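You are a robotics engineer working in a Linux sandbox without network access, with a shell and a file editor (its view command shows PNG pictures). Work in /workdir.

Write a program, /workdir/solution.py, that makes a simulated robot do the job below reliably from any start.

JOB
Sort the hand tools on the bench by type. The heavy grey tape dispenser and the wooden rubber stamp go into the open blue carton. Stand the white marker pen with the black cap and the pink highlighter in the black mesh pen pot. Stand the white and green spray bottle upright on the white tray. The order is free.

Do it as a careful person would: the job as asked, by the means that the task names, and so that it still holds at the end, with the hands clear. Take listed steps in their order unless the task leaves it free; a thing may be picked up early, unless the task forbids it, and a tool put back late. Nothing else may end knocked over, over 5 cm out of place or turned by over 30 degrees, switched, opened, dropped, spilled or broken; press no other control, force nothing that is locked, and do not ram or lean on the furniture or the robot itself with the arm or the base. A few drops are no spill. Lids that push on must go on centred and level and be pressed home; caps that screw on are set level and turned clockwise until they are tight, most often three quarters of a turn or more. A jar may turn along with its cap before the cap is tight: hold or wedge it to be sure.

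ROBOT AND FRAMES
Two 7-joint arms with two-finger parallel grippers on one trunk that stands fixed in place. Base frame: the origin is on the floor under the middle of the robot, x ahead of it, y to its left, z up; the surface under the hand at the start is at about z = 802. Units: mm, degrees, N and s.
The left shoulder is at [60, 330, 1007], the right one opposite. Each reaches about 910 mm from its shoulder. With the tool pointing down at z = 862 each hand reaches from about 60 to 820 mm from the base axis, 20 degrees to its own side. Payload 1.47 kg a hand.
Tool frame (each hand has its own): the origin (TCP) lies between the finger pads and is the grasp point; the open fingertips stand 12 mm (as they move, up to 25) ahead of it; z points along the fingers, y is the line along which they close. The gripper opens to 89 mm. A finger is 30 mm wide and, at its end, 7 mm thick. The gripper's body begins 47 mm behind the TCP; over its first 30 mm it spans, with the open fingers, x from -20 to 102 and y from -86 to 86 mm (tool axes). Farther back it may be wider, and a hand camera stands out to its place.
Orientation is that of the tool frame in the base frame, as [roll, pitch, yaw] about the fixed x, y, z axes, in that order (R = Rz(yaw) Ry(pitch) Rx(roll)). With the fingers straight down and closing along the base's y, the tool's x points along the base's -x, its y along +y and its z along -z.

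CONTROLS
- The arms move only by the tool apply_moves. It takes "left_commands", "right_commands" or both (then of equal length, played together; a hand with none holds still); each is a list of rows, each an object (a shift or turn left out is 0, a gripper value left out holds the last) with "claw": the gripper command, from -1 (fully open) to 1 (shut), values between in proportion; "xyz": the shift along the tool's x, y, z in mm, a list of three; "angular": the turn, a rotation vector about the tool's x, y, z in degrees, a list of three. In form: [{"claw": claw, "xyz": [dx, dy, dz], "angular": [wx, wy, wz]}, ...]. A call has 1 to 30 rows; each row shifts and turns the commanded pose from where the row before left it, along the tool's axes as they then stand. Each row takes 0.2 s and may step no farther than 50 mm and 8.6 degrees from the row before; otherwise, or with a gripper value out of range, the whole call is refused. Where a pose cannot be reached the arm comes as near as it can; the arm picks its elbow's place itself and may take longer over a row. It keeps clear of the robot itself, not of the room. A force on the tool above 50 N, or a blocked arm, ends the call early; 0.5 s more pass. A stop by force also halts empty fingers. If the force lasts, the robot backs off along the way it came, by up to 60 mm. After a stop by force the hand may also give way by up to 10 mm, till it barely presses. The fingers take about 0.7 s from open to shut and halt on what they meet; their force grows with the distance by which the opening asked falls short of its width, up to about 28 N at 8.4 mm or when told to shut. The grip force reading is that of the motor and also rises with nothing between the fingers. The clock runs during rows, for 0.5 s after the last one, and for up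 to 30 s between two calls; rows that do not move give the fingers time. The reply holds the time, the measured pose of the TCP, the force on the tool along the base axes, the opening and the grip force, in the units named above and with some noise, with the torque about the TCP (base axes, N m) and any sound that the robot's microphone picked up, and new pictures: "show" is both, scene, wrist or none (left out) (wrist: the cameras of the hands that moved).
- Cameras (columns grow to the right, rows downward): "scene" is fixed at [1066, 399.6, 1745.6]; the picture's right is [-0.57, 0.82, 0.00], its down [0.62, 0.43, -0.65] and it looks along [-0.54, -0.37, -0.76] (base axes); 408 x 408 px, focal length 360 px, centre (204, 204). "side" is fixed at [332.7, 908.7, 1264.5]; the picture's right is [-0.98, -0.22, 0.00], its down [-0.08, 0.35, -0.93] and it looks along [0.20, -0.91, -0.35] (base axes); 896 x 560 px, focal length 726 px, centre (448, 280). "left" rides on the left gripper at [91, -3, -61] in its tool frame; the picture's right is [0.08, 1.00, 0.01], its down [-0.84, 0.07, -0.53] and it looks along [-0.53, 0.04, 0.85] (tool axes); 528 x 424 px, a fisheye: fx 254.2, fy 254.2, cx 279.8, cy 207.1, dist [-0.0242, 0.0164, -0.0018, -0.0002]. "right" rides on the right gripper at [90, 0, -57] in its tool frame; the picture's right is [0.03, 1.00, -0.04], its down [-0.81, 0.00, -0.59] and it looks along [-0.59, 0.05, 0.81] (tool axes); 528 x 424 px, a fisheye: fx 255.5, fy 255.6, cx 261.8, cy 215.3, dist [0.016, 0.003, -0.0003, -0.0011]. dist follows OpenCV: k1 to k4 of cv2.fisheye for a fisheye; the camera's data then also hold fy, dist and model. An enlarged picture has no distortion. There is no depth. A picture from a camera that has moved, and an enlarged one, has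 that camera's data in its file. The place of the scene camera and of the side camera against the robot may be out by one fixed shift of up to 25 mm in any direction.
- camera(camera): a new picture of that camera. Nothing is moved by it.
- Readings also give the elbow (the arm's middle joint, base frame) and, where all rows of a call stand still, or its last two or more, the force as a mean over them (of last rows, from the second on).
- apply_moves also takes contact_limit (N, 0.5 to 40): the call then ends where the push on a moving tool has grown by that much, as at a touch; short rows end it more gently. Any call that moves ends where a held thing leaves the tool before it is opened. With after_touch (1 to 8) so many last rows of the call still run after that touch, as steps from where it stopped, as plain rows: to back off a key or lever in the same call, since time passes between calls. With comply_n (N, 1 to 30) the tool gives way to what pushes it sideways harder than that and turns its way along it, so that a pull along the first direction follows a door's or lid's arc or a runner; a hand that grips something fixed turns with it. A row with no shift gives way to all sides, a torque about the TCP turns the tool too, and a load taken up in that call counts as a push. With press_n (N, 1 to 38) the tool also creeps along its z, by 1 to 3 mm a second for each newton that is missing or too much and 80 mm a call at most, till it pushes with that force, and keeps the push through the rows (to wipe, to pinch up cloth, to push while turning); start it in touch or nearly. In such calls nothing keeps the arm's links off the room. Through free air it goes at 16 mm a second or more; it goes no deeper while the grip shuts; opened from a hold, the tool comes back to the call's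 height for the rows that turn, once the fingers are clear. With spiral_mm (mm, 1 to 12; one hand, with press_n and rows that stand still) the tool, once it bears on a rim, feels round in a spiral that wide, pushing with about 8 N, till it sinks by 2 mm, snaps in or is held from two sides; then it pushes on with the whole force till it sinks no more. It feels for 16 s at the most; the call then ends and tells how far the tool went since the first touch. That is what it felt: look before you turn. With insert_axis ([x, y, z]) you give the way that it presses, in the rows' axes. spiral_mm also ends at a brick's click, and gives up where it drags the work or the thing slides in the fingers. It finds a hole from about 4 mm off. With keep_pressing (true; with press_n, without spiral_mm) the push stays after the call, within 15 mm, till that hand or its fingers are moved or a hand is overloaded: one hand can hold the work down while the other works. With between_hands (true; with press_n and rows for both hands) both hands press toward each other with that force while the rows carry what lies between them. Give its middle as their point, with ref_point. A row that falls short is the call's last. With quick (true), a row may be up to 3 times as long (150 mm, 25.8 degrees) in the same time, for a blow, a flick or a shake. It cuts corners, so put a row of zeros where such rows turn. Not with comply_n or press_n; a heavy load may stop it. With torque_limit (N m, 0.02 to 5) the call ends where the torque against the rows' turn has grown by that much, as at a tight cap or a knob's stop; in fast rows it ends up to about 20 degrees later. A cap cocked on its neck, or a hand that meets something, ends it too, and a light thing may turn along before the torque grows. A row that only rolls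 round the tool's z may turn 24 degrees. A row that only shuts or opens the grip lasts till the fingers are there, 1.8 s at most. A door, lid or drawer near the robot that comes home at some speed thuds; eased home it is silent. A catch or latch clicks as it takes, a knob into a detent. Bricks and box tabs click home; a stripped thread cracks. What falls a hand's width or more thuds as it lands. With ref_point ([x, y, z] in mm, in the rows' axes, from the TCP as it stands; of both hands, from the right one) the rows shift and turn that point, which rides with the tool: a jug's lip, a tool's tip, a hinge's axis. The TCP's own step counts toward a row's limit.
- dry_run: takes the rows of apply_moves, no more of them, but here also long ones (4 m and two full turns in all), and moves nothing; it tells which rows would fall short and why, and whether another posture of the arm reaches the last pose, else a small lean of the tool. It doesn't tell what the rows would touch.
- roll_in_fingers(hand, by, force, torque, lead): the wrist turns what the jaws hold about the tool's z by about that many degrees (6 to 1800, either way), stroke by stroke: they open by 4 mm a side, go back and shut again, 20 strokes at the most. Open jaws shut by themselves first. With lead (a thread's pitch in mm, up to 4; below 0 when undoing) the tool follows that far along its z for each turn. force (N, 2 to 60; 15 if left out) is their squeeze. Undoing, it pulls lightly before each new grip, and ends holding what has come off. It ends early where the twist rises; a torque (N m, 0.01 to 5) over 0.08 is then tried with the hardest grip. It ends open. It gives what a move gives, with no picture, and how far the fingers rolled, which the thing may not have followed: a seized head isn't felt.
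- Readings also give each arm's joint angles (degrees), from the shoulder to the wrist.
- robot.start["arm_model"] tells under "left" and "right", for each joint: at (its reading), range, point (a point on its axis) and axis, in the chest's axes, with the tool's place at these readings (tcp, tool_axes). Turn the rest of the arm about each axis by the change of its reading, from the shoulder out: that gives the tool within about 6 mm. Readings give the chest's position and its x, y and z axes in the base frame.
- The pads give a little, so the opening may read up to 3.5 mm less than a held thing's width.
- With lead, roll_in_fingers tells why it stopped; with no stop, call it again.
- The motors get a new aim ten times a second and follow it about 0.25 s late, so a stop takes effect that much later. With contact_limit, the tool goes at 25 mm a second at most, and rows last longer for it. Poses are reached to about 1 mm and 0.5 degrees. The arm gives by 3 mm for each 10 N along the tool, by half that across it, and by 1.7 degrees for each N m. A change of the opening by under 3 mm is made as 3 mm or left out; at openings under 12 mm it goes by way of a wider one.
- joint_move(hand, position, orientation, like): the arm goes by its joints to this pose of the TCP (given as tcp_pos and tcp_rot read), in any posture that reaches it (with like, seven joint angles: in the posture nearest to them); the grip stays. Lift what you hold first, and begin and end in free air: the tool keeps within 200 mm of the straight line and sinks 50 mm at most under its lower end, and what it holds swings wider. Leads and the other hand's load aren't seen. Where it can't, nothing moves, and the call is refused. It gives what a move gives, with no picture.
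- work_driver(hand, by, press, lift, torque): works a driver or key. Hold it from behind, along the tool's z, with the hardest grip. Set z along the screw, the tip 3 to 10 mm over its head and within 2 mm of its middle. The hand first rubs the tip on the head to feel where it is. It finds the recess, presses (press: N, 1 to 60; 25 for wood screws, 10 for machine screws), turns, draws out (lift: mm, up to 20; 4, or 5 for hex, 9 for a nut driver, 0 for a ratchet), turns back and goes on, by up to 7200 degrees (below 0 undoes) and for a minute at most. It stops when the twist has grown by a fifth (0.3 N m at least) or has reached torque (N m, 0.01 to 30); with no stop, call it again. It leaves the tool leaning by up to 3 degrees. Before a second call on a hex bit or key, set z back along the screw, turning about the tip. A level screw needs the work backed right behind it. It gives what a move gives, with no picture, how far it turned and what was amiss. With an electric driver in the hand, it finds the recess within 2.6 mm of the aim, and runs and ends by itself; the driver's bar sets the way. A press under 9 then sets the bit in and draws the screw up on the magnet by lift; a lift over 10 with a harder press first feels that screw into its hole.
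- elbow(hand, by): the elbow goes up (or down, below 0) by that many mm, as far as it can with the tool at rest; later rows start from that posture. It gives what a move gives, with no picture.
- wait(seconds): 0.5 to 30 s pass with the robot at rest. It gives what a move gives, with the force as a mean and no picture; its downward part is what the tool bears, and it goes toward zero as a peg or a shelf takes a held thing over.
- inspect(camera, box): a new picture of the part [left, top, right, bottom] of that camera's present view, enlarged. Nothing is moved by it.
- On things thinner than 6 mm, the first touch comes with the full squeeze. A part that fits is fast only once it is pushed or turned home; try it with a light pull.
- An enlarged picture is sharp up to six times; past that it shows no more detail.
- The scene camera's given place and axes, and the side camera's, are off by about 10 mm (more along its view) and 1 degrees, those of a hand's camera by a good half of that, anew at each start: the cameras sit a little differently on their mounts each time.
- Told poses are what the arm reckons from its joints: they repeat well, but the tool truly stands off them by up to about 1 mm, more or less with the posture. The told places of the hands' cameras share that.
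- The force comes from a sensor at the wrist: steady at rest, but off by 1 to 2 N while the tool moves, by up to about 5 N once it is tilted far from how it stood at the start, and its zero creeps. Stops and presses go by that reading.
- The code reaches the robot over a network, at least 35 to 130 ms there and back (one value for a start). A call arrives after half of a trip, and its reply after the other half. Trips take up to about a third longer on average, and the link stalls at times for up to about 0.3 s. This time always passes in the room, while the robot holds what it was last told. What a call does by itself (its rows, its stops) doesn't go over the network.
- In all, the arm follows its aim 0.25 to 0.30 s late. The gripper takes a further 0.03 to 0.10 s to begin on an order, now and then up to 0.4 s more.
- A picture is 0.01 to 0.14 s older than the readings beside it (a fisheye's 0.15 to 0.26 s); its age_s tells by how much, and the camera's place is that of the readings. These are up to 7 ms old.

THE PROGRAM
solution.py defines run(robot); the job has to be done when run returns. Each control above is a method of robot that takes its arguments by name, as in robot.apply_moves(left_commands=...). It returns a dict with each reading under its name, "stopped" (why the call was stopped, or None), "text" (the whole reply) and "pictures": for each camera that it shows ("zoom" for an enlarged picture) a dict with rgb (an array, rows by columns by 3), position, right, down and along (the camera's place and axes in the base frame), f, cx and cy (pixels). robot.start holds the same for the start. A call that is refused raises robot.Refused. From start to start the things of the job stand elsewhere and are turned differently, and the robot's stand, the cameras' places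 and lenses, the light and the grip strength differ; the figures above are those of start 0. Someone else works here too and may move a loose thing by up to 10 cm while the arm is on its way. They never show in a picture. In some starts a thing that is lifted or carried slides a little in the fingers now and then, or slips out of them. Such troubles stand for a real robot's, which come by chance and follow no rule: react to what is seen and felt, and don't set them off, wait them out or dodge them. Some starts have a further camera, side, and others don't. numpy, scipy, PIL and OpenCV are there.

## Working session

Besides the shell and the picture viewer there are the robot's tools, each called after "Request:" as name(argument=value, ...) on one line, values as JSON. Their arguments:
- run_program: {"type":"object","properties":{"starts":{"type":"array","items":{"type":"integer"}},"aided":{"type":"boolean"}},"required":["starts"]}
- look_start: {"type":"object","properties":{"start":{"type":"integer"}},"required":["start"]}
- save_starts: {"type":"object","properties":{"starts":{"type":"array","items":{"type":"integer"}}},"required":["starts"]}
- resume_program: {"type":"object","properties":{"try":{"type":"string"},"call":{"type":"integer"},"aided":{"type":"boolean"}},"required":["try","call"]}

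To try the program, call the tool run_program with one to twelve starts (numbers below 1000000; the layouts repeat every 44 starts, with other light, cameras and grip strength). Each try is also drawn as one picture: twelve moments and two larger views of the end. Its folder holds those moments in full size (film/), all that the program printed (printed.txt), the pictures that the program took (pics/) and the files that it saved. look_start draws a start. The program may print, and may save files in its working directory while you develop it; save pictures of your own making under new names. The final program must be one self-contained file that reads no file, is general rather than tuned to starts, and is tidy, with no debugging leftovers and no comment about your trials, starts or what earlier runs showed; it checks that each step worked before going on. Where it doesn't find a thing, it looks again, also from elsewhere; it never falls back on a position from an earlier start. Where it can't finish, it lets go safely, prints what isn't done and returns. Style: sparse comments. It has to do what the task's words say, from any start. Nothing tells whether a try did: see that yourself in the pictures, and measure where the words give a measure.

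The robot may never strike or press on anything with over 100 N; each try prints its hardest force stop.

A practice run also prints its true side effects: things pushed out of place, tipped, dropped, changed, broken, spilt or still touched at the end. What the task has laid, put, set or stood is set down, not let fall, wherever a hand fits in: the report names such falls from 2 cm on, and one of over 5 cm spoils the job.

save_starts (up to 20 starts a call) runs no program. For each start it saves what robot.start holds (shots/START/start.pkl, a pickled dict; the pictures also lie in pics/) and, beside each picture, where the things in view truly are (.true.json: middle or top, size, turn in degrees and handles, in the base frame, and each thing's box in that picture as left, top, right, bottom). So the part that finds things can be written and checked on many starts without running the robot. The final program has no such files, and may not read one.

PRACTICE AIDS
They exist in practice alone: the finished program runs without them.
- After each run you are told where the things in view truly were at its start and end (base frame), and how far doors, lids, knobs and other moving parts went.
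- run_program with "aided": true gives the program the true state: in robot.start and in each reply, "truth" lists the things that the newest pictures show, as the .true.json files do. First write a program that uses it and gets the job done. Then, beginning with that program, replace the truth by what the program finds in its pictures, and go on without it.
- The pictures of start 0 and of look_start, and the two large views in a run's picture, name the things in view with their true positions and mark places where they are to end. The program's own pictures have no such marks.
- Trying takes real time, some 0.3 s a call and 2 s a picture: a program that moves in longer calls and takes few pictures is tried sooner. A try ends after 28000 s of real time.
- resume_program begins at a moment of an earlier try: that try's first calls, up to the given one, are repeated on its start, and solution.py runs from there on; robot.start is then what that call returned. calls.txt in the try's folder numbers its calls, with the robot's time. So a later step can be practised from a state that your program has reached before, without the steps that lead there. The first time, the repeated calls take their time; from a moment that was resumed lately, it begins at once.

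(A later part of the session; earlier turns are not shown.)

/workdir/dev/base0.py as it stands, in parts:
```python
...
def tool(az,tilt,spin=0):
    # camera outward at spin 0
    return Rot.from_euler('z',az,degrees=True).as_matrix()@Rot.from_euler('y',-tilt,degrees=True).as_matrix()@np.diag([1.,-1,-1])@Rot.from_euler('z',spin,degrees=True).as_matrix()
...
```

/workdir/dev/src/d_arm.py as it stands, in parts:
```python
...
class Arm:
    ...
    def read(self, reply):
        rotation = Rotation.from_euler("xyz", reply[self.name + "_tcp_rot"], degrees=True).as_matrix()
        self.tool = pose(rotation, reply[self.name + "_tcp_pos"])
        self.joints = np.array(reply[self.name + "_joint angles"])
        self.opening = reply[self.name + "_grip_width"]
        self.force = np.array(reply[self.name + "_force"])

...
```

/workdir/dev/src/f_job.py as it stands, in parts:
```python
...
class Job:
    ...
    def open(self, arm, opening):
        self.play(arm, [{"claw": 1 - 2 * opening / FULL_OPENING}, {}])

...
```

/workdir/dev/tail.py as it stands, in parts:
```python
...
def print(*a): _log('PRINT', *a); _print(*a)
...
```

Request:
run_program(starts=[181,182,183,184,185,187,188,189], aided=true)

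```text
start 181: the program ran to its end; ended at 412 s after 249 calls; force stops 0; side effects: spray tipped; tape was dropped, not set down; stamp was dropped, not set down; picture: runs/022_start181/film.png
truly, at the start (base frame, mm): tape dispenser middle [492.0, 384.0, 839.0], turned 43.0 degrees; display carton middle [744.0, 363.0, 858.0], turned -86.0 degrees; rubber stamp middle [440.0, 163.0, 842.0], turned -125.0 degrees; spray bottle middle [656.0, -280.0, 938.0], turned -93.0 degrees; weighing tray top [851.0, -190.0, 806.0], turned -81.0 degrees; marker pen middle [596.0, 51.0, 813.0], turned -39.0 degrees; pen pot middle [777.0, 201.0, 852.0], turned -155.0 degrees; highlighter middle [541.0, -121.0, 812.0], turned 106.0 degrees; spray bottle trigger middle [657.0, -243.0, 1029.0], turned to -0.0 degrees (shut 0.0, open 20.0)
truly, at the end (base frame, mm): tape dispenser middle [749.0, 312.0, 836.0], turned 102.0 degrees; display carton middle [778.0, 332.0, 858.0], turned -79.0 degrees; rubber stamp middle [725.0, 396.0, 854.0], turned 102.0 degrees; spray bottle middle [789.0, -435.0, 833.0], turned -145.0 degrees; weighing tray top [885.0, -173.0, 806.0], turned -74.0 degrees; marker pen middle [596.0, 51.0, 813.0], turned -39.0 degrees; pen pot middle [783.0, 187.0, 852.0], turned -161.0 degrees; highlighter middle [541.0, -121.0, 812.0], turned 106.0 degrees
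truly, parts that move: spray bottle trigger turns from 0 (shut) to 20 (open) degrees: -0 at the start, -0 to -0 on the way, -0 at the end; bench basket front left wheel turns from 0 (shut) to 360 (open) degrees: 0 at the start, 0 to 0 on the way, 0 at the end; bench basket pull handle turns from 0 (shut) to 140 (open) degrees: -0 at the start, -0 to -0 on the way, -0 at the end; bench basket front handle turns from 0 (shut) to 92 (open) degrees: -0 at the start, -0 to -0 on the way, -0 at the end; scanner power switch turns from -9 (shut) to 9 (open) degrees: 9 at the start, 9 to 9 on the way, 9 at the end; printer power switch slides from 0 (shut) to 16 (open) mm: 0 at the start, 0 to 0 on the way, 0 at the end; label printer lid turns from 0 (shut) to 105 (open) degrees: -0 at the start, -0 to -0 on the way, -0 at the end; print key slides from 0 (shut) to 3 (open) mm: -0 at the start, -0 to -0 on the way, -0 at the end
Setback: the tape dispenser slipped out of the fingers
Setback: the spray bottle slipped out of the fingers
Setback: the tape dispenser is not where the hand went for it
Setback: the rubber stamp slipped out of the fingers
Setback: the tape dispenser is not where the hand went for it
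Setback: the spray bottle is not where the hand went for it
Setback: no way to take what is left
Setback: no way to take what is left
Setback: no way to take what is left
Setback: no way to take what is left
Setback: no way to take what is left
Setback: no way to take what is left
Not done: the spray bottle is not known to be set down in its place (tray).
Not done: the tape dispenser is not known to be set down in its place (carton).
Not done: the rubber stamp is not known to be set down in its place (carton).

start 182: the program ran to its end; ended at 697 s after 452 calls; force stops 0; side effects: weigh tray was pushed out of place; picture: runs/022_start182/film.png
truly, at the start (base frame, mm): tape dispenser middle [414.0, 595.0, 831.0], turned 145.0 degrees; display carton middle [695.0, 386.0, 850.0], turned -97.0 degrees; rubber stamp middle [532.0, 247.0, 834.0], turned 167.0 degrees; spray bottle middle [492.0, -315.0, 930.0], turned 32.0 degrees; weighing tray top [758.0, -66.0, 798.0], turned -85.0 degrees; marker pen middle [456.0, 91.0, 804.0], turned 102.0 degrees; pen pot middle [742.0, 204.0, 844.0], turned -180.0 degrees; highlighter middle [515.0, -13.0, 804.0], turned 4.0 degrees; spray bottle trigger middle [461.0, -335.0, 1020.0], turned to -0.0 degrees (shut 0.0, open 20.0); bench basket pull handle middle [645.0, 692.0, 1021.0], turned to -0.0 degrees (shut 0.0, open 140.0); bench basket front handle middle [747.0, 690.0, 1157.0], turned to -0.0 degrees (shut 0.0, open 92.0); weighing tray middle [758.0, -66.0, 804.0], turned -85.0 degrees
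truly, at the end (base frame, mm): tape dispenser middle [638.0, 390.0, 835.0], turned 173.0 degrees; display carton middle [682.0, 383.0, 850.0], turned -96.0 degrees; rubber stamp middle [691.0, 323.0, 838.0], turned 175.0 degrees; spray bottle middle [647.0, -219.0, 934.0], turned 44.0 degrees; weighing tray top [639.0, -259.0, 798.0], turned -56.0 degrees; marker pen middle [456.0, 91.0, 804.0], turned 102.0 degrees; pen pot middle [742.0, 204.0, 844.0], turned -180.0 degrees; highlighter middle [515.0, -13.0, 804.0], turned 4.0 degrees; spray bottle trigger middle [620.0, -244.0, 1024.0], turned to -0.0 degrees (shut 0.0, open 20.0)
truly, parts that move: spray bottle trigger turns from 0 (shut) to 20 (open) degrees: -0 at the start, -0 to -0 on the way, -0 at the end; bench basket pull handle turns from 0 (shut) to 140 (open) degrees: -0 at the start, -0 to -0 on the way, -0 at the end; bench basket front handle turns from 0 (shut) to 92 (open) degrees: -0 at the start, -0 to -0 on the way, -0 at the end; bench basket front left wheel turns from 0 (shut) to 360 (open) degrees: 0 at the start, 0 to 0 on the way, 0 at the end; bench basket front right wheel turns from 0 (shut) to 360 (open) degrees: 0 at the start, 0 to 0 on the way, 0 at the end; scanner power switch turns from -9 (shut) to 9 (open) degrees: 9 at the start, 9 to 9 on the way, 9 at the end; blue grid notebook cover turns from 0 (shut) to 180 (open) degrees: -0 at the start, -0 to -0 on the way, -0 at the end; white ruled notebook cover turns from 0 (shut) to 180 (open) degrees: -0 at the start, -0 to -0 on the way, -0 at the end
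Setback: the tape dispenser slipped out of the fingers
Trying again: drop did not happen
Trying again: the spray bottle did not come to rest where it should
Trying again: the spray bottle did not come to rest where it should
Setback: the spray bottle slipped out of the fingers
Setback: the rubber stamp slipped out of the fingers
Setback: the right hand did not get there (stopped in row 3 (right hand): the force on the tool changed by as much as was asked; the commanded pose now lies on the row's line, as far along as the tool got)
Setback: the tape dispenser slipped out of the fingers
Setback: the rubber stamp is not to be seen

start 183: the program ran to its end; ended at 587 s after 398 calls; force stops 0; side effects: spray tipped; spray on the floor; weigh tray was pushed out of place; spray was dropped, not set down; stamp was dropped, not set down; picture: runs/022_start183/film.png
truly, at the start (base frame, mm): tape dispenser middle [463.0, 533.0, 835.0], turned 82.0 degrees; display carton middle [657.0, 332.0, 854.0], turned 101.0 degrees; rubber stamp middle [516.0, 156.0, 838.0], turned -2.0 degrees; spray bottle middle [426.0, -157.0, 934.0], turned 113.0 degrees; weighing tray top [663.0, -127.0, 802.0], turned 178.0 degrees; marker pen middle [449.0, 59.0, 808.0], turned -118.0 degrees; pen pot middle [785.0, 176.0, 848.0], turned 79.0 degrees; highlighter middle [641.0, 172.0, 807.0], turned -8.0 degrees; spray bottle trigger middle [440.0, -191.0, 1024.0], turned to -0.0 degrees (shut 0.0, open 20.0)
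truly, at the end (base frame, mm): tape dispenser middle [620.0, 337.0, 839.0], turned -1.0 degrees; display carton middle [652.0, 328.0, 854.0], turned 104.0 degrees; rubber stamp middle [592.0, 274.0, 825.0], turned -161.0 degrees; spray bottle middle [144.0, -306.0, 40.0], turned -27.0 degrees; weighing tray top [805.0, -147.0, 802.0], turned 168.0 degrees; marker pen middle [449.0, 59.0, 808.0], turned -118.0 degrees; pen pot middle [785.0, 176.0, 848.0], turned 79.0 degrees; highlighter middle [641.0, 172.0, 807.0], turned -8.0 degrees
truly, parts that move: spray bottle trigger turns from 0 (shut) to 20 (open) degrees: -0 at the start, -0 to -0 on the way, -0 at the end; bench basket pull handle turns from 0 (shut) to 140 (open) degrees: -0 at the start, -0 to -0 on the way, -0 at the end; bench basket front left wheel turns from 0 (shut) to 360 (open) degrees: 0 at the start, 0 to 0 on the way, 0 at the end; bench basket front handle turns from 0 (shut) to 92 (open) degrees: -0 at the start, -0 to -0 on the way, -0 at the end; bench basket front right wheel turns from 0 (shut) to 360 (open) degrees: 0 at the start, 0 to 0 on the way, 0 at the end; scanner power switch turns from -9 (shut) to 9 (open) degrees: 9 at the start, 9 to 9 on the way, 9 at the end; white ruled notebook cover turns from 0 (shut) to 180 (open) degrees: -0 at the start, -0 to -0 on the way, -0 at the end
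Setback: the tape dispenser slipped out of the fingers
Setback: the rubber stamp slipped out of the fingers
Setback: the spray bottle slipped out of the fingers
Setback: the right hand did not get there (stopped in row 4 (right hand): the force on the tool changed by as much as was asked; the commanded pose now lies on the row's line, as far along as the tool got)
The spray bottle was not found.
The spray bottle was not found.
Setback: no way to take what is left
Setback: no way to take what is left
Setback: no way to take what is left
Setback: no way to take what is left
Setback: no way to take what is left
Setback: no way to take what is left
Not done: the spray bottle is not known to be set down in its place (tray).
Not done: the rubber stamp is not known to be set down in its place (carton).

start 184: the program ran to its end; ended at 336 s after 242 calls; force stops 0; side effects: tape was dropped, not set down; picture: runs/022_start184/film.png
truly, at the start (base frame, mm): tape dispenser middle [535.0, 563.0, 843.0], turned 86.0 degrees; display carton middle [718.0, 385.0, 862.0], turned -105.0 degrees; rubber stamp middle [576.0, 217.0, 846.0], turned 29.0 degrees; spray bottle middle [450.0, -133.0, 942.0], turned -27.0 degrees; weighing tray top [760.0, -92.0, 810.0], turned 170.0 degrees; marker pen middle [421.0, 81.0, 816.0], turned -21.0 degrees; pen pot middle [771.0, 195.0, 856.0], turned 13.0 degrees; highlighter middle [539.0, 105.0, 815.0], turned 69.0 degrees; spray bottle trigger middle [417.0, -117.0, 1032.0], turned to -0.0 degrees (shut 0.0, open 20.0)
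truly, at the end (base frame, mm): tape dispenser middle [692.0, 404.0, 847.0], turned 28.0 degrees; display carton middle [724.0, 396.0, 862.0], turned -107.0 degrees; rubber stamp middle [775.0, 353.0, 850.0], turned -20.0 degrees; spray bottle middle [729.0, -102.0, 946.0], turned 20.0 degrees; weighing tray top [776.0, -95.0, 810.0], turned 171.0 degrees; marker pen middle [421.0, 81.0, 816.0], turned -21.0 degrees; pen pot middle [771.0, 195.0, 856.0], turned 13.0 degrees; highlighter middle [539.0, 105.0, 815.0], turned 69.0 degrees
truly, parts that move: spray bottle trigger turns from 0 (shut) to 20 (open) degrees: -0 at the start, -0 to -0 on the way, -0 at the end; bench basket pull handle turns from 0 (shut) to 140 (open) degrees: -0 at the start, -0 to -0 on the way, -0 at the end; bench basket front left wheel turns from 0 (shut) to 360 (open) degrees: 0 at the start, 0 to 0 on the way, 0 at the end; bench basket front handle turns from 0 (shut) to 92 (open) degrees: -0 at the start, -0 to -0 on the way, -0 at the end; bench basket front right wheel turns from 0 (shut) to 360 (open) degrees: 0 at the start, 0 to 0 on the way, 0 at the end; scanner power switch turns from -9 (shut) to 9 (open) degrees: 9 at the start, 9 to 9 on the way, 9 at the end; white ruled notebook cover turns from 0 (shut) to 180 (open) degrees: -0 at the start, -0 to -0 on the way, -0 at the end; blue grid notebook cover turns from 0 (shut) to 180 (open) degrees: -0 at the start, -0 to -0 on the way, -0 at the end
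Setback: the tape dispenser slipped out of the fingers
Setback: the rubber stamp slipped out of the fingers
Trying again: drop did not happen

start 185: the program ran to its end; ended at 248 s after 168 calls; force stops 0; side effects: tape was dropped, not set down; stamp was dropped, not set down; picture: runs/022_start185/film.png
truly, at the start (base frame, mm): tape dispenser middle [528.0, 402.0, 842.0], turned 147.0 degrees; display carton middle [668.0, 230.0, 861.0], turned -82.0 degrees; rubber stamp middle [359.0, 85.0, 845.0], turned 15.0 degrees; spray bottle middle [507.0, -289.0, 941.0], turned -141.0 degrees; weighing tray top [924.0, -189.0, 809.0], turned -150.0 degrees; marker pen middle [455.0, -30.0, 815.0], turned 65.0 degrees; pen pot middle [861.0, 79.0, 855.0], turned -71.0 degrees; highlighter middle [616.0, -97.0, 815.0], turned -90.0 degrees; spray bottle trigger middle [536.0, -266.0, 1031.0], turned to -0.0 degrees (shut 0.0, open 20.0)
truly, at the end (base frame, mm): tape dispenser middle [624.0, 249.0, 839.0], turned 170.0 degrees; display carton middle [673.0, 234.0, 861.0], turned -83.0 degrees; rubber stamp middle [678.0, 155.0, 833.0], turned -170.0 degrees; spray bottle middle [843.0, -171.0, 945.0], turned -165.0 degrees; weighing tray top [923.0, -189.0, 809.0], turned -150.0 degrees; marker pen middle [455.0, -30.0, 815.0], turned 65.0 degrees; pen pot middle [861.0, 79.0, 855.0], turned -71.0 degrees; highlighter middle [616.0, -97.0, 815.0], turned -90.0 degrees
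truly, parts that move: spray bottle trigger turns from 0 (shut) to 20 (open) degrees: -0 at the start, -0 to -0 on the way, -0 at the end; bench basket front left wheel turns from 0 (shut) to 360 (open) degrees: 0 at the start, 0 to 0 on the way, 0 at the end; bench basket pull handle turns from 0 (shut) to 140 (open) degrees: -0 at the start, -0 to -0 on the way, -0 at the end; bench basket front handle turns from 0 (shut) to 92 (open) degrees: -0 at the start, -0 to -0 on the way, -0 at the end; printer power switch slides from 0 (shut) to 16 (open) mm: 0 at the start, 0 to 0 on the way, 0 at the end; print key slides from 0 (shut) to 3 (open) mm: -0 at the start, -0 to -0 on the way, -0 at the end; label printer lid turns from 0 (shut) to 105 (open) degrees: -0 at the start, -0 to -0 on the way, -0 at the end; scanner power switch turns from -9 (shut) to 9 (open) degrees: 9 at the start, 9 to 9 on the way, 9 at the end
Setback: the tape dispenser slipped out of the fingers
Trying again: drop did not happen
Setback: the rubber stamp slipped out of the fingers
Setback: no way to take what is left
Setback: no way to take what is left
Setback: no way to take what is left
Setback: no way to take what is left
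Setback: no way to take what is left
Setback: no way to take what is left
Not done: the tape dispenser is not known to be set down in its place (carton).
Not done: the rubber stamp is not known to be set down in its place (carton).

start 187: the program ran to its end; ended at 417 s after 272 calls; force stops 0; side effects: none; picture: runs/022_start187/film.png
truly, at the start (base frame, mm): tape dispenser middle [457.0, 105.0, 842.0], turned 140.0 degrees; display carton middle [663.0, 317.0, 861.0], turned 86.0 degrees; rubber stamp middle [554.0, -11.0, 845.0], turned 0.0 degrees; spray bottle middle [470.0, -441.0, 941.0], turned -12.0 degrees; weighing tray top [813.0, -286.0, 809.0], turned -79.0 degrees; marker pen middle [502.0, -143.0, 815.0], turned -51.0 degrees; pen pot middle [722.0, 10.0, 855.0], turned -159.0 degrees; highlighter middle [626.0, -90.0, 814.0], turned -89.0 degrees; spray bottle trigger middle [434.0, -434.0, 1031.0], turned to -0.0 degrees (shut 0.0, open 20.0)
truly, at the end (base frame, mm): tape dispenser middle [645.0, 323.0, 846.0], turned 163.0 degrees; display carton middle [674.0, 321.0, 861.0], turned 89.0 degrees; rubber stamp middle [759.0, 341.0, 832.0], turned -64.0 degrees; spray bottle middle [776.0, -274.0, 945.0], turned 71.0 degrees; weighing tray top [826.0, -280.0, 809.0], turned -77.0 degrees; marker pen middle [502.0, -143.0, 815.0], turned -51.0 degrees; pen pot middle [722.0, 10.0, 855.0], turned -159.0 degrees; highlighter middle [626.0, -90.0, 814.0], turned -89.0 degrees
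truly, parts that move: spray bottle trigger turns from 0 (shut) to 20 (open) degrees: -0 at the start, -0 to -0 on the way, -0 at the end; bench basket front left wheel turns from 0 (shut) to 360 (open) degrees: 0 at the start, 0 to 0 on the way, 0 at the end; bench basket pull handle turns from 0 (shut) to 140 (open) degrees: -0 at the start, -0 to -0 on the way, -0 at the end; bench basket front handle turns from 0 (shut) to 92 (open) degrees: -0 at the start, -0 to -0 on the way, -0 at the end; scanner power switch turns from -9 (shut) to 9 (open) degrees: 9 at the start, 9 to 9 on the way, 9 at the end; blue grid notebook cover turns from 0 (shut) to 180 (open) degrees: -0 at the start, -0 to -0 on the way, -0 at the end; printer power switch slides from 0 (shut) to 16 (open) mm: 0 at the start, 0 to 0 on the way, 0 at the end; label printer lid turns from 0 (shut) to 105 (open) degrees: -0 at the start, -0 to -0 on the way, -0 at the end
Setback: the tape dispenser slipped out of the fingers
Setback: the spray bottle slipped out of the fingers
Setback: the rubber stamp slipped out of the fingers
Setback: the right hand did not get there (stopped in row 4 (right hand): the force on the tool changed by as much as was asked; the commanded pose now lies on the row's line, as far along as the tool got)

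start 188: the program ran to its end; ended at 354 s after 261 calls; force stops 0; side effects: tape was dropped, not set down; picture: runs/022_start188/film.png
truly, at the start (base frame, mm): tape dispenser middle [477.0, 253.0, 829.0], turned -142.0 degrees; display carton middle [736.0, 282.0, 848.0], turned -110.0 degrees; rubber stamp middle [593.0, -6.0, 832.0], turned -100.0 degrees; spray bottle middle [525.0, -495.0, 928.0], turned -79.0 degrees; weighing tray top [741.0, -330.0, 796.0], turned 103.0 degrees; marker pen middle [485.0, -123.0, 802.0], turned 103.0 degrees; pen pot middle [864.0, -28.0, 842.0], turned -78.0 degrees; highlighter middle [658.0, -93.0, 801.0], turned 11.0 degrees; spray bottle trigger middle [518.0, -459.0, 1018.0], turned to -0.0 degrees (shut 0.0, open 20.0)
truly, at the end (base frame, mm): tape dispenser middle [640.0, 257.0, 826.0], turned -156.0 degrees; display carton middle [701.0, 283.0, 848.0], turned -109.0 degrees; rubber stamp middle [625.0, 340.0, 836.0], turned 41.0 degrees; spray bottle middle [728.0, -344.0, 932.0], turned -29.0 degrees; weighing tray top [741.0, -330.0, 796.0], turned 103.0 degrees; marker pen middle [485.0, -123.0, 802.0], turned 103.0 degrees; pen pot middle [864.0, -28.0, 842.0], turned -78.0 degrees; highlighter middle [658.0, -93.0, 801.0], turned 11.0 degrees
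truly, parts that move: spray bottle trigger turns from 0 (shut) to 20 (open) degrees: -0 at the start, -0 to -0 on the way, -0 at the end; bench basket front left wheel turns from 0 (shut) to 360 (open) degrees: 0 at the start, 0 to 0 on the way, 0 at the end; bench basket pull handle turns from 0 (shut) to 140 (open) degrees: -0 at the start, -0 to -0 on the way, -0 at the end; bench basket front handle turns from 0 (shut) to 92 (open) degrees: -0 at the start, -0 to -0 on the way, -0 at the end; printer power switch slides from 0 (shut) to 16 (open) mm: 0 at the start, 0 to 0 on the way, 0 at the end; print key slides from 0 (shut) to 3 (open) mm: -0 at the start, -0 to -0 on the way, -0 at the end; label printer lid turns from 0 (shut) to 105 (open) degrees: -0 at the start, -0 to -0 on the way, -0 at the end; scanner power switch turns from -9 (shut) to 9 (open) degrees: 9 at the start, 9 to 9 on the way, 9 at the end
Setback: the tape dispenser slipped out of the fingers
Setback: the spray bottle slipped out of the fingers
Setback: the rubber stamp slipped out of the fingers
Setback: no way to take what is left
Setback: no way to take what is left
Setback: no way to take what is left
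Setback: no way to take what is left
Setback: no way to take what is left
Setback: no way to take what is left
Not done: the tape dispenser is not known to be set down in its place (carton).

start 189: the program ran to its end; ended at 439 s after 311 calls; force stops 0; side effects: none; picture: runs/022_start189/film.png
truly, at the start (base frame, mm): tape dispenser middle [528.0, 440.0, 839.0], turned 154.0 degrees; display carton middle [772.0, 308.0, 858.0], turned -101.0 degrees; rubber stamp middle [485.0, 23.0, 842.0], turned 28.0 degrees; spray bottle middle [582.0, -260.0, 938.0], turned -59.0 degrees; weighing tray top [820.0, -174.0, 806.0], turned -102.0 degrees; marker pen middle [629.0, -91.0, 812.0], turned -109.0 degrees; pen pot middle [728.0, 150.0, 852.0], turned -77.0 degrees; highlighter middle [524.0, 216.0, 812.0], turned -16.0 degrees; spray bottle trigger middle [563.0, -228.0, 1028.0], turned to -0.0 degrees (shut 0.0, open 20.0)
truly, at the end (base frame, mm): tape dispenser middle [670.0, 334.0, 843.0], turned 60.0 degrees; display carton middle [737.0, 315.0, 858.0], turned -106.0 degrees; rubber stamp middle [734.0, 300.0, 846.0], turned 59.0 degrees; spray bottle middle [799.0, -185.0, 942.0], turned 19.0 degrees; weighing tray top [815.0, -174.0, 806.0], turned -102.0 degrees; marker pen middle [629.0, -91.0, 812.0], turned -109.0 degrees; pen pot middle [728.0, 150.0, 852.0], turned -77.0 degrees; highlighter middle [524.0, 216.0, 812.0], turned -16.0 degrees
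truly, parts that move: spray bottle trigger turns from 0 (shut) to 20 (open) degrees: -0 at the start, -0 to -0 on the way, -0 at the end; bench basket front left wheel turns from 0 (shut) to 360 (open) degrees: 0 at the start, 0 to 0 on the way, 0 at the end; bench basket pull handle turns from 0 (shut) to 140 (open) degrees: -0 at the start, -0 to -0 on the way, -0 at the end; bench basket front handle turns from 0 (shut) to 92 (open) degrees: -0 at the start, -0 to -0 on the way, -0 at the end; scanner power switch turns from -9 (shut) to 9 (open) degrees: 9 at the start, 9 to 9 on the way, 9 at the end; blue grid notebook cover turns from 0 (shut) to 180 (open) degrees: -0 at the start, -0 to -0 on the way, -0 at the end; printer power switch slides from 0 (shut) to 16 (open) mm: 0 at the start, 0 to 0 on the way, 0 at the end; label printer lid turns from 0 (shut) to 105 (open) degrees: -0 at the start, -0 to -0 on the way, -0 at the end
Setback: the tape dispenser slipped out of the fingers
Trying again: drop did not happen
Setback: the rubber stamp slipped out of the fingers
Setback: the tape dispenser slipped out of the fingers
```

```bash
cd /workdir/runs; f() { sed 's/q \[[^]]*\]//; s/the force on the tool.*//; s/the commanded.*//; s/\[-\?[0-9.]*, -\?[0-9.]*, -\?[0-9.]*\] w/w/' | grep -v 'view\|travelled\| 132[0-9]\.\| 131[0-9]\.' | tr -s ' ' | cut -c1-140; }; for s in 184 187; do echo == $s; grep -A75 'DROP tape' 022_start$s/log.txt | f | grep -v 'apply [23] ' | head -32; done
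```

```text
== 184
PRINT DROP tape dispenser 27 height 192.11
 > l 97.00 apply 10 [ 672. 395.1 1035.9] F [ 0. -0.5 0.2] w 0.00 19.50 
PRINT Setback: the tape dispenser slipped out of the fingers
 > l 102.30 apply 8 5 [ 661.3 384.3 1113.5] F [ 0. -0.3 -0.2] w 16.10 0.10 
 track carton True [0.93] moved 18.27 err [-1.9 -1.6 2.2] yaw -1 ttilt 0
PICK tape dispenser left 1.46 grip (0, 0, 28) tilt 10.00 open 86 cpu 0.67
 > l 118.40 apply 14 [668.5 397. 925.7] F [ 0.2 -0.6 -0.3] w 85.60 0.10 
 TRACK tape dispenser True [0.84] moved 8.18 err [ 0.6 -0.3 2.4] yaw 0 ttilt 0
PICK tape dispenser left 1.71 grip (0, 0, 28) tilt 10.00 open 86 cpu 0.91
 TRACK tape dispenser True [0.87] moved 0.37 err [ 0.5 -0. 2.5] yaw 0 ttilt 0
 > l 130.90 apply 7 6 [675.4 411.1 852.4] F [ 0. -0.1 -0.2] w 85.60 0.00 
 TRACK tape dispenser True [0.69] moved 1.21 err [1.4 0.5 2.4] yaw 0 ttilt 0
 > l 133.50 apply 5 6 [674.9 411.7 846.7] F [ 0.2 -0.2 -0.3] w 85.60 0.00 
 > l 139.70 apply 6 20 [675.2 411.8 872. ] F [ 0.1 -0.2 -6.4] w 58.00 28.00 
 GRASPED weight 6.30
 hold [0.58] moved 5.88 rot [0.3 2.1 0.1] err [-0.4 -1. 0.7] yaw -0 ttilt 0
 > l 143.40 apply 4 [693.5 403.9 892.2] F [ 0.2 0.1 -6.2] w 58.00 28.00 
 hold [0.48, 0.51] moved 4.25 rot [ 0. -2.7 0. ] err [-0.1 -0.3 0.9] yaw -1 ttilt 2
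 TRACK carton True [0.9] moved 1.64 err [-2.3 -1.1 2.2] yaw -0 ttilt 0
 > l 149.10 apply 5 8.15 [692.4 404.5 855.7] F [ 0.2 -0.3 -6.5] w 58.00 27.80 
 > l 152.60 apply 30 8.80 [692.1 404. 845.9] F [-1.3 -0.4 -1.9] w 58.00 27.90 stopped in row 15 (left hand): 
 > l 160.20 apply 8 5 [682.6 399.2 926.5] F [ 0. -0.4 -0.2] w 73.60 0.00 
 TRACK tape dispenser True [0.84] moved 2.06 err [ 0.7 -0.2 2.3] yaw -1 ttilt 0
PICK rubber stamp left 0.76 grip (0, 0, 60) tilt 40.00 open 59 cpu 2.33
 > l 175.50 apply 13 [526.1 189.9 932.8] F [ 0. 0.3 -0.4] w 58.80 0.10 
== 187
PRINT DROP tape dispenser 27 height 142.97
 > l 92.70 apply 10 [649.1 304.4 978.8] F [ 0. -0.2 0.4] w 0.00 20.20 
PRINT Setback: the tape dispenser slipped out of the fingers
 track carton True [0.96] moved 19.65 err [ 0.1 0.5 -3.2] yaw -0 ttilt 0
 track tape dispenser True [0.02, 0.65] moved 46.33 err [ 4.9 0.6 -2.7] yaw 2 ttilt 0
PICK tape dispenser left 5.52 grip (22, 0, 64) tilt -10.00 open 47 cpu 1.18
PICK spray bottle right 1.56 grip (0, 0, 253) tilt 40.00 open 54 cpu 2.70
 > r 112.40 apply 8 [ 417.3 -430.8 1124.2] F [ 1.3 0.2 -1.7] w 54.00 0.00 
 TRACK spray bottle True [0.81] moved 0.98 err [ 1.5 -0.3 -3.3] yaw 1 ttilt 0
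 > r 118.30 apply 8 6 [ 468.5 -440. 1068.9] F [ 1.4 0. -1.8] w 54.00 0.10 
 TRACK spray bottle True [0.62] moved 1.34 err [ 0.6 0.6 -3.2] yaw 1 ttilt 0
 > r 120.90 apply 5 6 [ 468.4 -441.1 1062.3] F [ 1.2 0.5 -1.7] w 54.00 0.10 
 > r 125.20 apply 6 20 [ 469.1 -441.1 1087.7] F [ 1.1 0.1 -9.8] w 24.10 27.90 
 GRASPED weight 8.10
 hold [0.64] moved 1.15 rot [ 0.3 0.1 -0.3] err [-0.2 0.8 -2.8] yaw 0 ttilt 0
 > r 132.20 apply 14 [ 682.2 -342.7 1113.2] F [ 1.2 0.1 -9.6] w 24.10 28.10 
 > r 135.10 apply 10 [ 629.1 -470.3 1061.9] F [ 2.2 -0.3 -10.2] w 24.10 27.40 
PRINT DROP spray bottle 19 height 24.03
 > r 138.90 apply 7 [ 628.9 -469.8 1062.1] F [ 2.3 -0.4 -1.9] w 0.00 20.70 
PRINT Setback: the spray bottle slipped out of the fingers
 track tray True [0.78] moved 19.88 err [-6.7 -0.3 -3.9] yaw -1 ttilt None
 track spray bottle False [0.03, 0.0, 0.0, 0.0, 0.0, 0.1, 0.0, 0.0, 0.0, 0.0, 0.1] moved 0.00 err [ 85.6 138.7 104.2] yaw 35 ttilt 91
 TRACK spray bottle False [0.03, 0.0, 0.0, 0.0, 0.0, 0.08, 0.0, 0.0, 0.0, 0.0, 0.09] moved 0.00 err [ 85.6 138.7 104.2] yaw 35 ttilt 91
 find spray bottle True [0.23, 0.91] err [ 1.7 1.1 -0.9] yaw 0 ttilt 91
PICK tape dispenser left 5.30 grip (22, 0, 64) tilt -10.00 open 47 cpu 1.28
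PICK spray bottle right 5.36 grip (0, 0, 205) tilt -10.00 open 45 cpu 4.66
 > l 163.40 apply 14 [645.8 275.9 967.7] F [ 0.3 -0.1 0.2] w 47.20 0.10 
 TRACK tape dispenser True [0.62] moved 6.88 err [-0. 1.4 -1.3] yaw -0 ttilt 0
 > l 170.70 apply 7 6 [628.5 272.5 895.9] F [ 0. -0.2 0.3] w 47.20 0.10 
 TRACK tape dispenser True [0.73] moved 0.49 err [ 0.3 1.4 -1. ] yaw -0 ttilt 0
 > l 173.10 apply 4 6 [628.5 272.2 890.6] F [0.2 0.1 0.3] w 47.20 0.00 
```

```bash
cd /workdir/runs; python - <<'E'
import re,glob
for s in (182,183,184,187,189):
    L=open(f'022_start{s}/log.txt').read().split('\n'); name=None; z=None; o=[]
    for i,l in enumerate(L):
        m=re.match(r'\s+TRACK (.*) True',l)
        if m and z is not None and m[1]==name or 'slipped' in l and z: o.append(f'{name[:4]} {z}'); z=None
        if m and z is None: name=m[1]
        if 'GRASPED' in l: z=[]
        m=re.match(r'\s+> .*? \[(.*?)\] q',l)
        if m and z is not None and 'wait' not in l:
            v=round(float(m[1].split()[2]))
            if not z or abs(z[-1]-v)>4: z.append(v)
    print(s,*[x for x in o if x[:4]!='spra'],sep='\n   ')
E
```

```text
182
   tape [968]
   rubb [1006]
   tape [858, 969, 840, 832, 913]
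   rubb [1010, 910, 876, 869, 950]
183
   tape [971]
   tape [930, 893, 885, 967]
   rubb [1008]
184
   tape [1036]
   tape [892, 856, 846, 926]
   rubb [1017]
   rubb [925, 888, 880, 961]
187
   tape [978]
   tape [1035, 932, 898, 891, 973]
   rubb [1010]
189
   tape [980]
   rubb [949]
   rubb [1016, 888, 876, 957]
   tape [1029, 870, 881, 858, 849, 923]
   tape [917, 1028, 901, 892, 973]
```

```bash
cd /workdir/runs; cat > ../dev/f.sh <<'E'
#!/bin/bash
sed 's/q \[[^]]*\]//; s/the force on the tool.*//; s/the commanded.*//; s/\[-\?[0-9.]*, -\?[0-9.]*, -\?[0-9.]*\] w/w/; s/stopped in/STOP/; s/ (\(left\|right\) hand)//; s/0\.0, //g' | grep -v 'left$\|travelled\| 132[0-9]\.\| 131[0-9]\.' | tr -s ' ' | grep -v 'apply [23] \[' | cut -c1-${1:-130}
E
chmod +x ../dev/f.sh; for s in 183 187; do echo == $s; grep -B42 -A6 'did not get there' 022_start$s/log.txt | ../dev/f.sh; done; echo == 181; grep -A400 'DROP tape' 022_start181/log.txt | grep -v '^      >' | ../dev/f.sh | grep -v view | head -70
```

```text
== 183
 > r 273.10 apply 7 6 [568.8 73.8 841.5] F [0.5 0.3 0.4] w 60.80 0.10 
 view 52 right
 TRACK spray bottle True [0.51, 0.12, 0.47, 0.19, 0.24, 0.22, 0.32, 0.33, 0.39, 0.44, 0.49] moved 5.35 err [-2.6 -1.8 2.5] yaw -1 
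 > r 278.30 apply 14 3 [568.9 74.1 836.4] F [0.7 0.1 1.1] w 60.80 0.00 STOP row 9: 
 > r 279.80 apply 4 [568.5 73.9 839.3] F [ 0.7 -0.1 0.2] w 60.80 0.00 
 > r 293.50 apply 30 20 [ 506.8 6.8 1009.9] F [ 1. -0.3 -8.1] w 32.80 27.80 
 > r 295.80 apply 6 20 [ 495.2 -5.9 1030.1] F [ 0.9 -0.3 -7.9] w 32.80 27.20 
 GRASPED weight 8.40
 view 54 right
 hold [0.69] moved 28.54 rot [ 1.7 7.6 -1.8] err [-2.1 -3. -1.9] yaw -2 ttilt 6
 > r 303.80 apply 24 [ 781.2 -160.5 1053.8] F [ 1. -0.7 -7.8] w 32.80 27.70 
 view 56 right
 hold [0.62] moved 4.59 rot [ 0.9 0.1 -1.2] err [ 0.2 -4.2 -2.7] yaw -0 ttilt 2
 TRACK tray True [0.67] moved 6.40 err [ 1.1 -2.7 -0.4] yaw -0 ttilt 0
 > r 307.60 apply 8 [ 803.1 -137.7 1053. ] F [ 0.9 -0.6 -8.1] w 32.80 27.20 
 view 58 right
 hold [0.67] moved 9.15 rot [ 0.4 1.8 -0.1] err [ 2.1 -4.1 -3.2] yaw 0 ttilt 3
 TRACK tray True [0.52, 0.48] moved 2.49 err [ 3.2 -2.8 -0.2] yaw -0 ttilt 0
 > r 311.90 apply 4 [ 799.3 -152.5 1056.3] F [ 1.3 -0.2 -7.8] w 32.80 28.10 
 view 60 right
 hold [0.63] moved 0.77 rot [ 0.2 -0.1 -0. ] err [ 2.3 -4.1 -3.3] yaw -0 ttilt 3
 TRACK tray True [0.36, 0.36] moved 0.89 err [ 3.8 -2.8 -0.2] yaw -0 ttilt 0
 > r 316.70 apply 5 9.20 [ 800.2 -150.5 1020.1] F [ 1.3 -0.4 -7.7] w 32.80 27.70 
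 > r 320.60 apply 30 10.90 [ 798.6 -150.2 1009.4] F [ 1.3 0.7 -2. ] w 32.80 27.50 STOP row 16: 
 > r 322.00 wait 0 [ 799.1 -150.6 1009.5] F [ 0.7 0.7 -3. ] w 32.80 27.50 
 > r 326.50 apply 8 5 [ 779.9 -145.7 1013. ] F [ 1. 1.2 -0.2] w 49.20 0.40 STOP row 4: 
PRINT Setback: the right hand did not get there (STOP row 4: 
 > r 331.70 apply 8 5 [ 703.8 -128.6 1020.7] F [ 1.6 -0.4 -6.9] w 65.20 0.10 
== 187
 view 54 right
 TRACK spray bottle True [0.81] moved 3.13 err [-0.1 5. 4.1] yaw 2 ttilt 91
 > r 287.70 apply 7 6 [ 565.4 -541.5 848. ] F [ 0.5 0.3 -0.3] w 44.90 0.10 
 view 56 right
 TRACK spray bottle True [0.82] moved 4.33 err [-0.8 6.9 5.2] yaw 3 ttilt 91
 > r 292.10 apply 14 3 [ 565.3 -540.8 835.1] F [ 0.6 0.3 -0.3] w 44.90 0.00 
 > r 304.70 apply 30 20 [ 624.4 -491.7 1012.2] F [ 0.3 2.1 -9.3] w 32.40 27.80 
 > r 307.90 apply 9 20 [ 614. -452.2 1034.2] F [ 1. 2.1 -10.1] w 32.40 26.90 
 GRASPED weight 9.80
 view 58 right
 hold [0.64] moved 30.23 rot [ 1.2 6.9 -0.9] err [-1.6 -3.9 -5.3] yaw -4 ttilt 7
 > r 315.00 apply 21 [ 810.9 -263.6 1060.8] F [ 2.4 0.7 -11.4] w 32.00 27.30 
 view 60 right
 hold [0.61] moved 13.29 rot [ 1.6 -2.9 -1.3] err [ 3.9 -3.6 -5.3] yaw -6 ttilt 2
 TRACK tray True [0.52, 0.23] moved 7.60 err [-0.2 -1.3 -1.4] yaw -1 ttilt 0
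 > r 320.90 apply 5 [ 820.9 -277.7 1064.2] F [ 2.4 0.9 -11.2] w 32.00 27.20 
 view 62 right
 hold [0.52, 0.54] moved 7.72 rot [ 0.9 1.5 -0.7] err [ 5.3 -5.9 -6. ] yaw -4 ttilt 2
 TRACK tray True [0.59] moved 2.23 err [ 0.9 -2. -1.2] yaw -1 ttilt 0
 > r 327.30 apply 5 9.90 [ 819.6 -275.3 1029.9] F [ 2.5 1. -11.2] w 32.00 26.70 
 > r 331.60 apply 30 12.30 [ 819.5 -274.5 1018.2] F [ 2.8 1.8 -5.8] w 32.00 27.10 STOP row 18: 
 > r 332.90 wait 0 [ 819.4 -274.9 1018.2] F [ 2.9 1.9 -6.9] w 32.00 26.70 
 > r 337.50 apply 8 5 [ 796.3 -267.2 1021.2] F [ 2.8 0.9 -8.5] w 47.20 0.00 STOP row 4: 
PRINT Setback: the right hand did not get there (STOP row 4: 
 > r 342.60 apply 8 5 [ 740.8 -244.3 1032.8] F [ 2.4 1. -3.4] w 63.20 0.10 STOP row 7: 
== 181
PRINT DROP tape dispenser 19 height 144.83
PRINT Setback: the tape dispenser slipped out of the fingers
 track carton True [0.25, 0.88] moved 68.05 err [-1.2 1.3 2. ] yaw 0 ttilt 0
 track pen pot True [0.57] moved 13.37 err [-2.1 1.4 2.2] yaw -18 ttilt 0
 track tape dispenser False [0.01, 0.0] moved 0.00 err [-83.8 21.9 9. ] yaw -57 ttilt 90
 TRACK tape dispenser True [0.01, 0.68] moved 194.98 err [-0. 1.8 1.5] yaw -1 ttilt 90
PICK tape dispenser left 5.89 grip (15, 0, 35) tilt 10.00 open 89 cpu 0.56
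PICK spray bottle right 1.50 grip (0, 0, 253) tilt 80.00 open 54 cpu 1.38
 TRACK spray bottle True [0.87] moved 2.23 err [-0.7 -1.9 -0.3] yaw 1 ttilt 0
 TRACK spray bottle True [0.79] moved 4.31 err [-2.5 -1.9 -0.7] yaw -1 ttilt 0
 GRASPED weight 7.80
 hold [0.75] moved 3.22 rot [ 1.7 0.2 -0.7] err [-0. -1.5 -1.6] yaw -0 ttilt 0
PRINT DROP spray bottle 8 height 10.79
PRINT Setback: the spray bottle slipped out of the fingers
 track tray True [0.37, 0.97] moved 62.80 err [-4. -0.5 0.2] yaw 2 ttilt None
 track spray bottle True [0.04, 0.12, 0.28, 0.24, 0.24, 0.19, 0.28, 0.21, 0.31, 0.37, 0.38] moved 294.64 err [ 25.2 158.3 18. ] ya
PICK tape dispenser left 5.62 grip (15, 0, 35) tilt 10.00 open 89 cpu 0.55
PICK spray bottle right 7.04 grip (0, 0, 205) tilt 32.00 open 61 cpu 9.88
 TRACK tape dispenser True [0.44, 0.09, 0.44, 0.28, 0.05, 0.11, 0.05, 0.44] moved 4.68 err [0.4 3. 1.5] yaw 0 ttilt 90
 TRACK tape dispenser True [0.27, 0.16, 0.19, 0.28, 0.32, 0.27] moved 15.25 err [-1.3 6.4 10.2] yaw 0 ttilt 90
PICK tape dispenser left 5.51 grip (15, 0, 35) tilt 10.00 open 89 cpu 0.57
 TRACK tape dispenser True [0.42, 0.08, 0.41, 0.27, 0.07, 0.19, 0.07, 0.43] moved 11.22 err [-0. 4.7 4.5] yaw -0 ttilt 90
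PICK tape dispenser left 5.38 grip (15, 0, 35) tilt 10.00 open 89 cpu 0.52
 TRACK tape dispenser True [0.42, 0.1, 0.39, 0.23, 0.05, 0.13, 0.07, 0.35] moved 3.78 err [0.1 4.7 3.6] yaw -0 ttilt 90
 TRACK tape dispenser True [0.38, 0.27, 0.37, 0.25, 0.32, 0.38] moved 16.39 err [-1.7 7.8 9.6] yaw -0 ttilt 90
PICK tape dispenser left 5.85 grip (15, 0, 35) tilt 10.00 open 89 cpu 0.50
 TRACK tape dispenser True [0.45, 0.11, 0.38, 0.25, 0.07, 0.18, 0.06, 0.42] moved 6.82 err [-0.2 5.2 5.7] yaw -1 ttilt 90
 TRACK tape dispenser True [0.43, 0.26, 0.35, 0.22, 0.27, 0.42] moved 8.31 err [-1.4 7.6 9.5] yaw -0 ttilt 90
PICK tape dispenser left 6.21 grip (15, 0, 35) tilt 10.00 open 89 cpu 0.46
 TRACK tape dispenser True [0.44, 0.1, 0.39, 0.26, 0.05, 0.13, 0.07, 0.43] moved 8.30 err [-0.3 5.1 5.8] yaw -1 ttilt 90
PICK tape dispenser left 6.10 grip (15, 0, 35) tilt 10.00 open 89 cpu 0.54
PRINT Setback: the tape dispenser is not where the hand went for it
PICK tape dispenser left 6.37 grip (15, 0, 35) tilt 10.00 open 89 cpu 0.58
PICK spray bottle right 7.20 grip (0, 0, 205) tilt 32.00 open 61 cpu 10.38
PICK rubber stamp left 1.65 grip (0, 0, 60) tilt 40.00 open 59 cpu 4.42
 TRACK rubber stamp True [0.94] moved 1.76 err [-0.1 0.3 1.2] yaw -1 ttilt 0
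 TRACK rubber stamp True [0.84] moved 0.99 err [0.4 0.9 1.1] yaw -1 ttilt 0
 GRASPED weight 0.40
 hold [0.7] moved 2.02 rot [0.1 1.8 0.5] err [ 0.8 0.4 -0. ] yaw -2 ttilt 0
PRINT DROP rubber stamp 24 height 140.50
PRINT Setback: the rubber stamp slipped out of the fingers
 TRACK rubber stamp True [0.01, 0.22, 0.33, 0.27, 0.08, 0.26, 0.26, 0.34] moved 125.50 err [ 36.1 -8.1 -25.8] yaw -68 ttilt 163
PICK tape dispenser left 9.39 grip (15, 0, 35) tilt 10.00 open 89 cpu 0.87
PICK spray bottle right 6.96 grip (0, 0, 205) tilt 33.37 open 61 cpu 9.56
PICK rubber stamp None cpu 0.24
 TRACK tape dispenser True [0.4, 0.08, 0.39, 0.23, 0.06, 0.12, 0.06, 0.39] moved 5.97 err [-0.2 5.2 4.3] yaw -1 ttilt 90
 TRACK tape dispenser True [0.41, 0.26, 0.17, 0.25, 0.32, 0.28] moved 12.99 err [-2.2 7.9 9.4] yaw -1 ttilt 90
PICK tape dispenser None cpu 0.19
PRINT Setback: the tape dispenser is not where the hand went for it
 track spray bottle True [0.43, 0.05, 0.31, 0.24, 0.25, 0.22, 0.22, 0.33, 0.3, 0.31, 0.34] moved 11.31 err [ 25.3 158.2 21.9] yaw 
PICK tape dispenser None cpu 0.22
PICK spray bottle right 8.16 grip (0, 0, 205) tilt 32.00 open 61 cpu 1.61
PICK rubber stamp None cpu 0.24
 TRACK spray bottle True [0.3, 0.27, 0.25, 0.19, 0.24, 0.34, 0.24, 0.38, 0.3, 0.32] moved 13.85 err [ 24.8 156.3 26.4] yaw -66 tti
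PICK spray bottle None cpu 1.11
PRINT Setback: the spray bottle is not where the hand went for it
PICK tape dispenser None cpu 0.21
PICK spray bottle None cpu 1.10
PICK rubber stamp None cpu 0.25
PICK tape dispenser None cpu 0.32
PICK spray bottle None cpu 1.36
PICK rubber stamp None cpu 1.76
PICK tape dispenser None cpu 0.21
PICK spray bottle None cpu 1.10
PICK rubber stamp None cpu 0.24
PICK tape dispenser None cpu 0.29
PICK spray bottle None cpu 1.35
PICK rubber stamp None cpu 1.80
PICK tape dispenser None cpu 0.23
PICK spray bottle None cpu 1.10
```

```bash
cd /workdir/dev; grep -B6 -A4 'did not get there' ../runs/022_start18[37]/log.txt -h | sed 's/q \[[^]]*\]//; s/stopped in.*/STOP/' | cut -c1-150; python vw.py 022_start187 56 62 63 64; cp a.png b.png; python vw.py 022_start183 52 60 61 62; python -c "
import cv2,numpy as np; cv2.imwrite('a.png',np.vstack([cv2.imread('b.png'),cv2.imread('a.png')]))"
```

```text
      > r 316.70 apply 5 9.20 [ 800.2 -150.5 1020.1]  F [ 1.3 -0.4 -7.7] [-0.01, 0.19, 0.0] w 32.80 27.70 
      > r 320.60 apply 30 10.90 [ 798.6 -150.2 1009.4]  F [ 1.3  0.7 -2. ] [-0.02, 0.0, -0.03] w 32.80 27.50 STOP
      > r 322.00 wait 0  [ 799.1 -150.6 1009.5]  F [ 0.7  0.7 -3. ] [0.07, 0.1, 0.03] w 32.80 27.50 
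      > r 323.30 apply 3  [ 799.3 -150.7 1009.7]  F [ 1.1  0.3 -6.1] [0.04, 0.11, 0.0] w 32.80 28.30 
      > r 324.50 apply 2  [ 799.3 -150.2 1011.7]  F [1.1 1.1 0.8] [0.0, 0.05, -0.01] w 49.60 1.30 
      > r 326.50 apply 8 5 [ 779.9 -145.7 1013. ]  F [ 1.   1.2 -0.2] [-0.04, 0.02, -0.05] w 49.20 0.40 STOP
PRINT Setback: the right hand did not get there (STOP
      > r 327.70 apply 2  [ 780.7 -147.5 1011. ]  F [ 1.3 -0.1 -5.9] [-0.23, -0.07, -0.07] w 65.20 0.00 
      > r 331.70 apply 8 5 [ 703.8 -128.6 1020.7]  F [ 1.6 -0.4 -6.9] [-0.27, 0.02, -0.03] w 65.20 0.10 
      > r 335.40 apply 15  [ 328.9 -421.5 1318.1]  F [ 0.9 -0.1 -7.6] [-0.19, -0.14, 0.04] w 65.60 0.70 
      > r 336.70 apply 3  [ 330.6 -419.8 1320.1]  F [ 0.8 -0.4 -7.7] [-0.14, -0.22, 0.07] w 65.60 0.50 
--
      > r 327.30 apply 5 9.90 [ 819.6 -275.3 1029.9]  F [  2.5   1.  -11.2] [-0.17, -0.38, -0.31] w 32.00 26.70 
      > r 331.60 apply 30 12.30 [ 819.5 -274.5 1018.2]  F [ 2.8  1.8 -5.8] [-0.17, -0.43, -0.31] w 32.00 27.10 STOP
      > r 332.90 wait 0  [ 819.4 -274.9 1018.2]  F [ 2.9  1.9 -6.9] [-0.13, -0.46, -0.31] w 32.00 26.70 
      > r 334.10 apply 3  [ 819.6 -275.8 1018.1]  F [ 2.5  1.1 -9.9] [-0.2, -0.41, -0.3] w 32.00 26.80 
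      > r 335.50 apply 2  [ 819.5 -275.6 1019.4]  F [ 3.1  1.9 -2.9] [-0.2, -0.44, -0.28] w 47.60 0.10 
      > r 337.50 apply 8 5 [ 796.3 -267.2 1021.2]  F [ 2.8  0.9 -8.5] [-0.3, -0.43, -0.32] w 47.20 0.00 STOP
PRINT Setback: the right hand did not get there (STOP
      > r 339.10 apply 2  [ 796.4 -267.1 1021.4]  F [ 2.8  2.  -2.9] [-0.2, -0.42, -0.29] w 62.80 0.00 
      > r 342.60 apply 8 5 [ 740.8 -244.3 1032.8]  F [ 2.4  1.  -3.4] [-0.17, -0.44, -0.31] w 63.20 0.10 STOP
      > r 346.50 apply 16  [ 329.9 -422.2 1319.8]  F [ 2.3  0.  -2.4] [0.16, -0.1, 0.07] w 63.20 0.00 
      > r 347.80 apply 3  [ 330.5 -419.2 1319.9]  F [ 2.1 -0.2 -2.3] [0.15, -0.09, 0.07] w 63.20 0.00 
```

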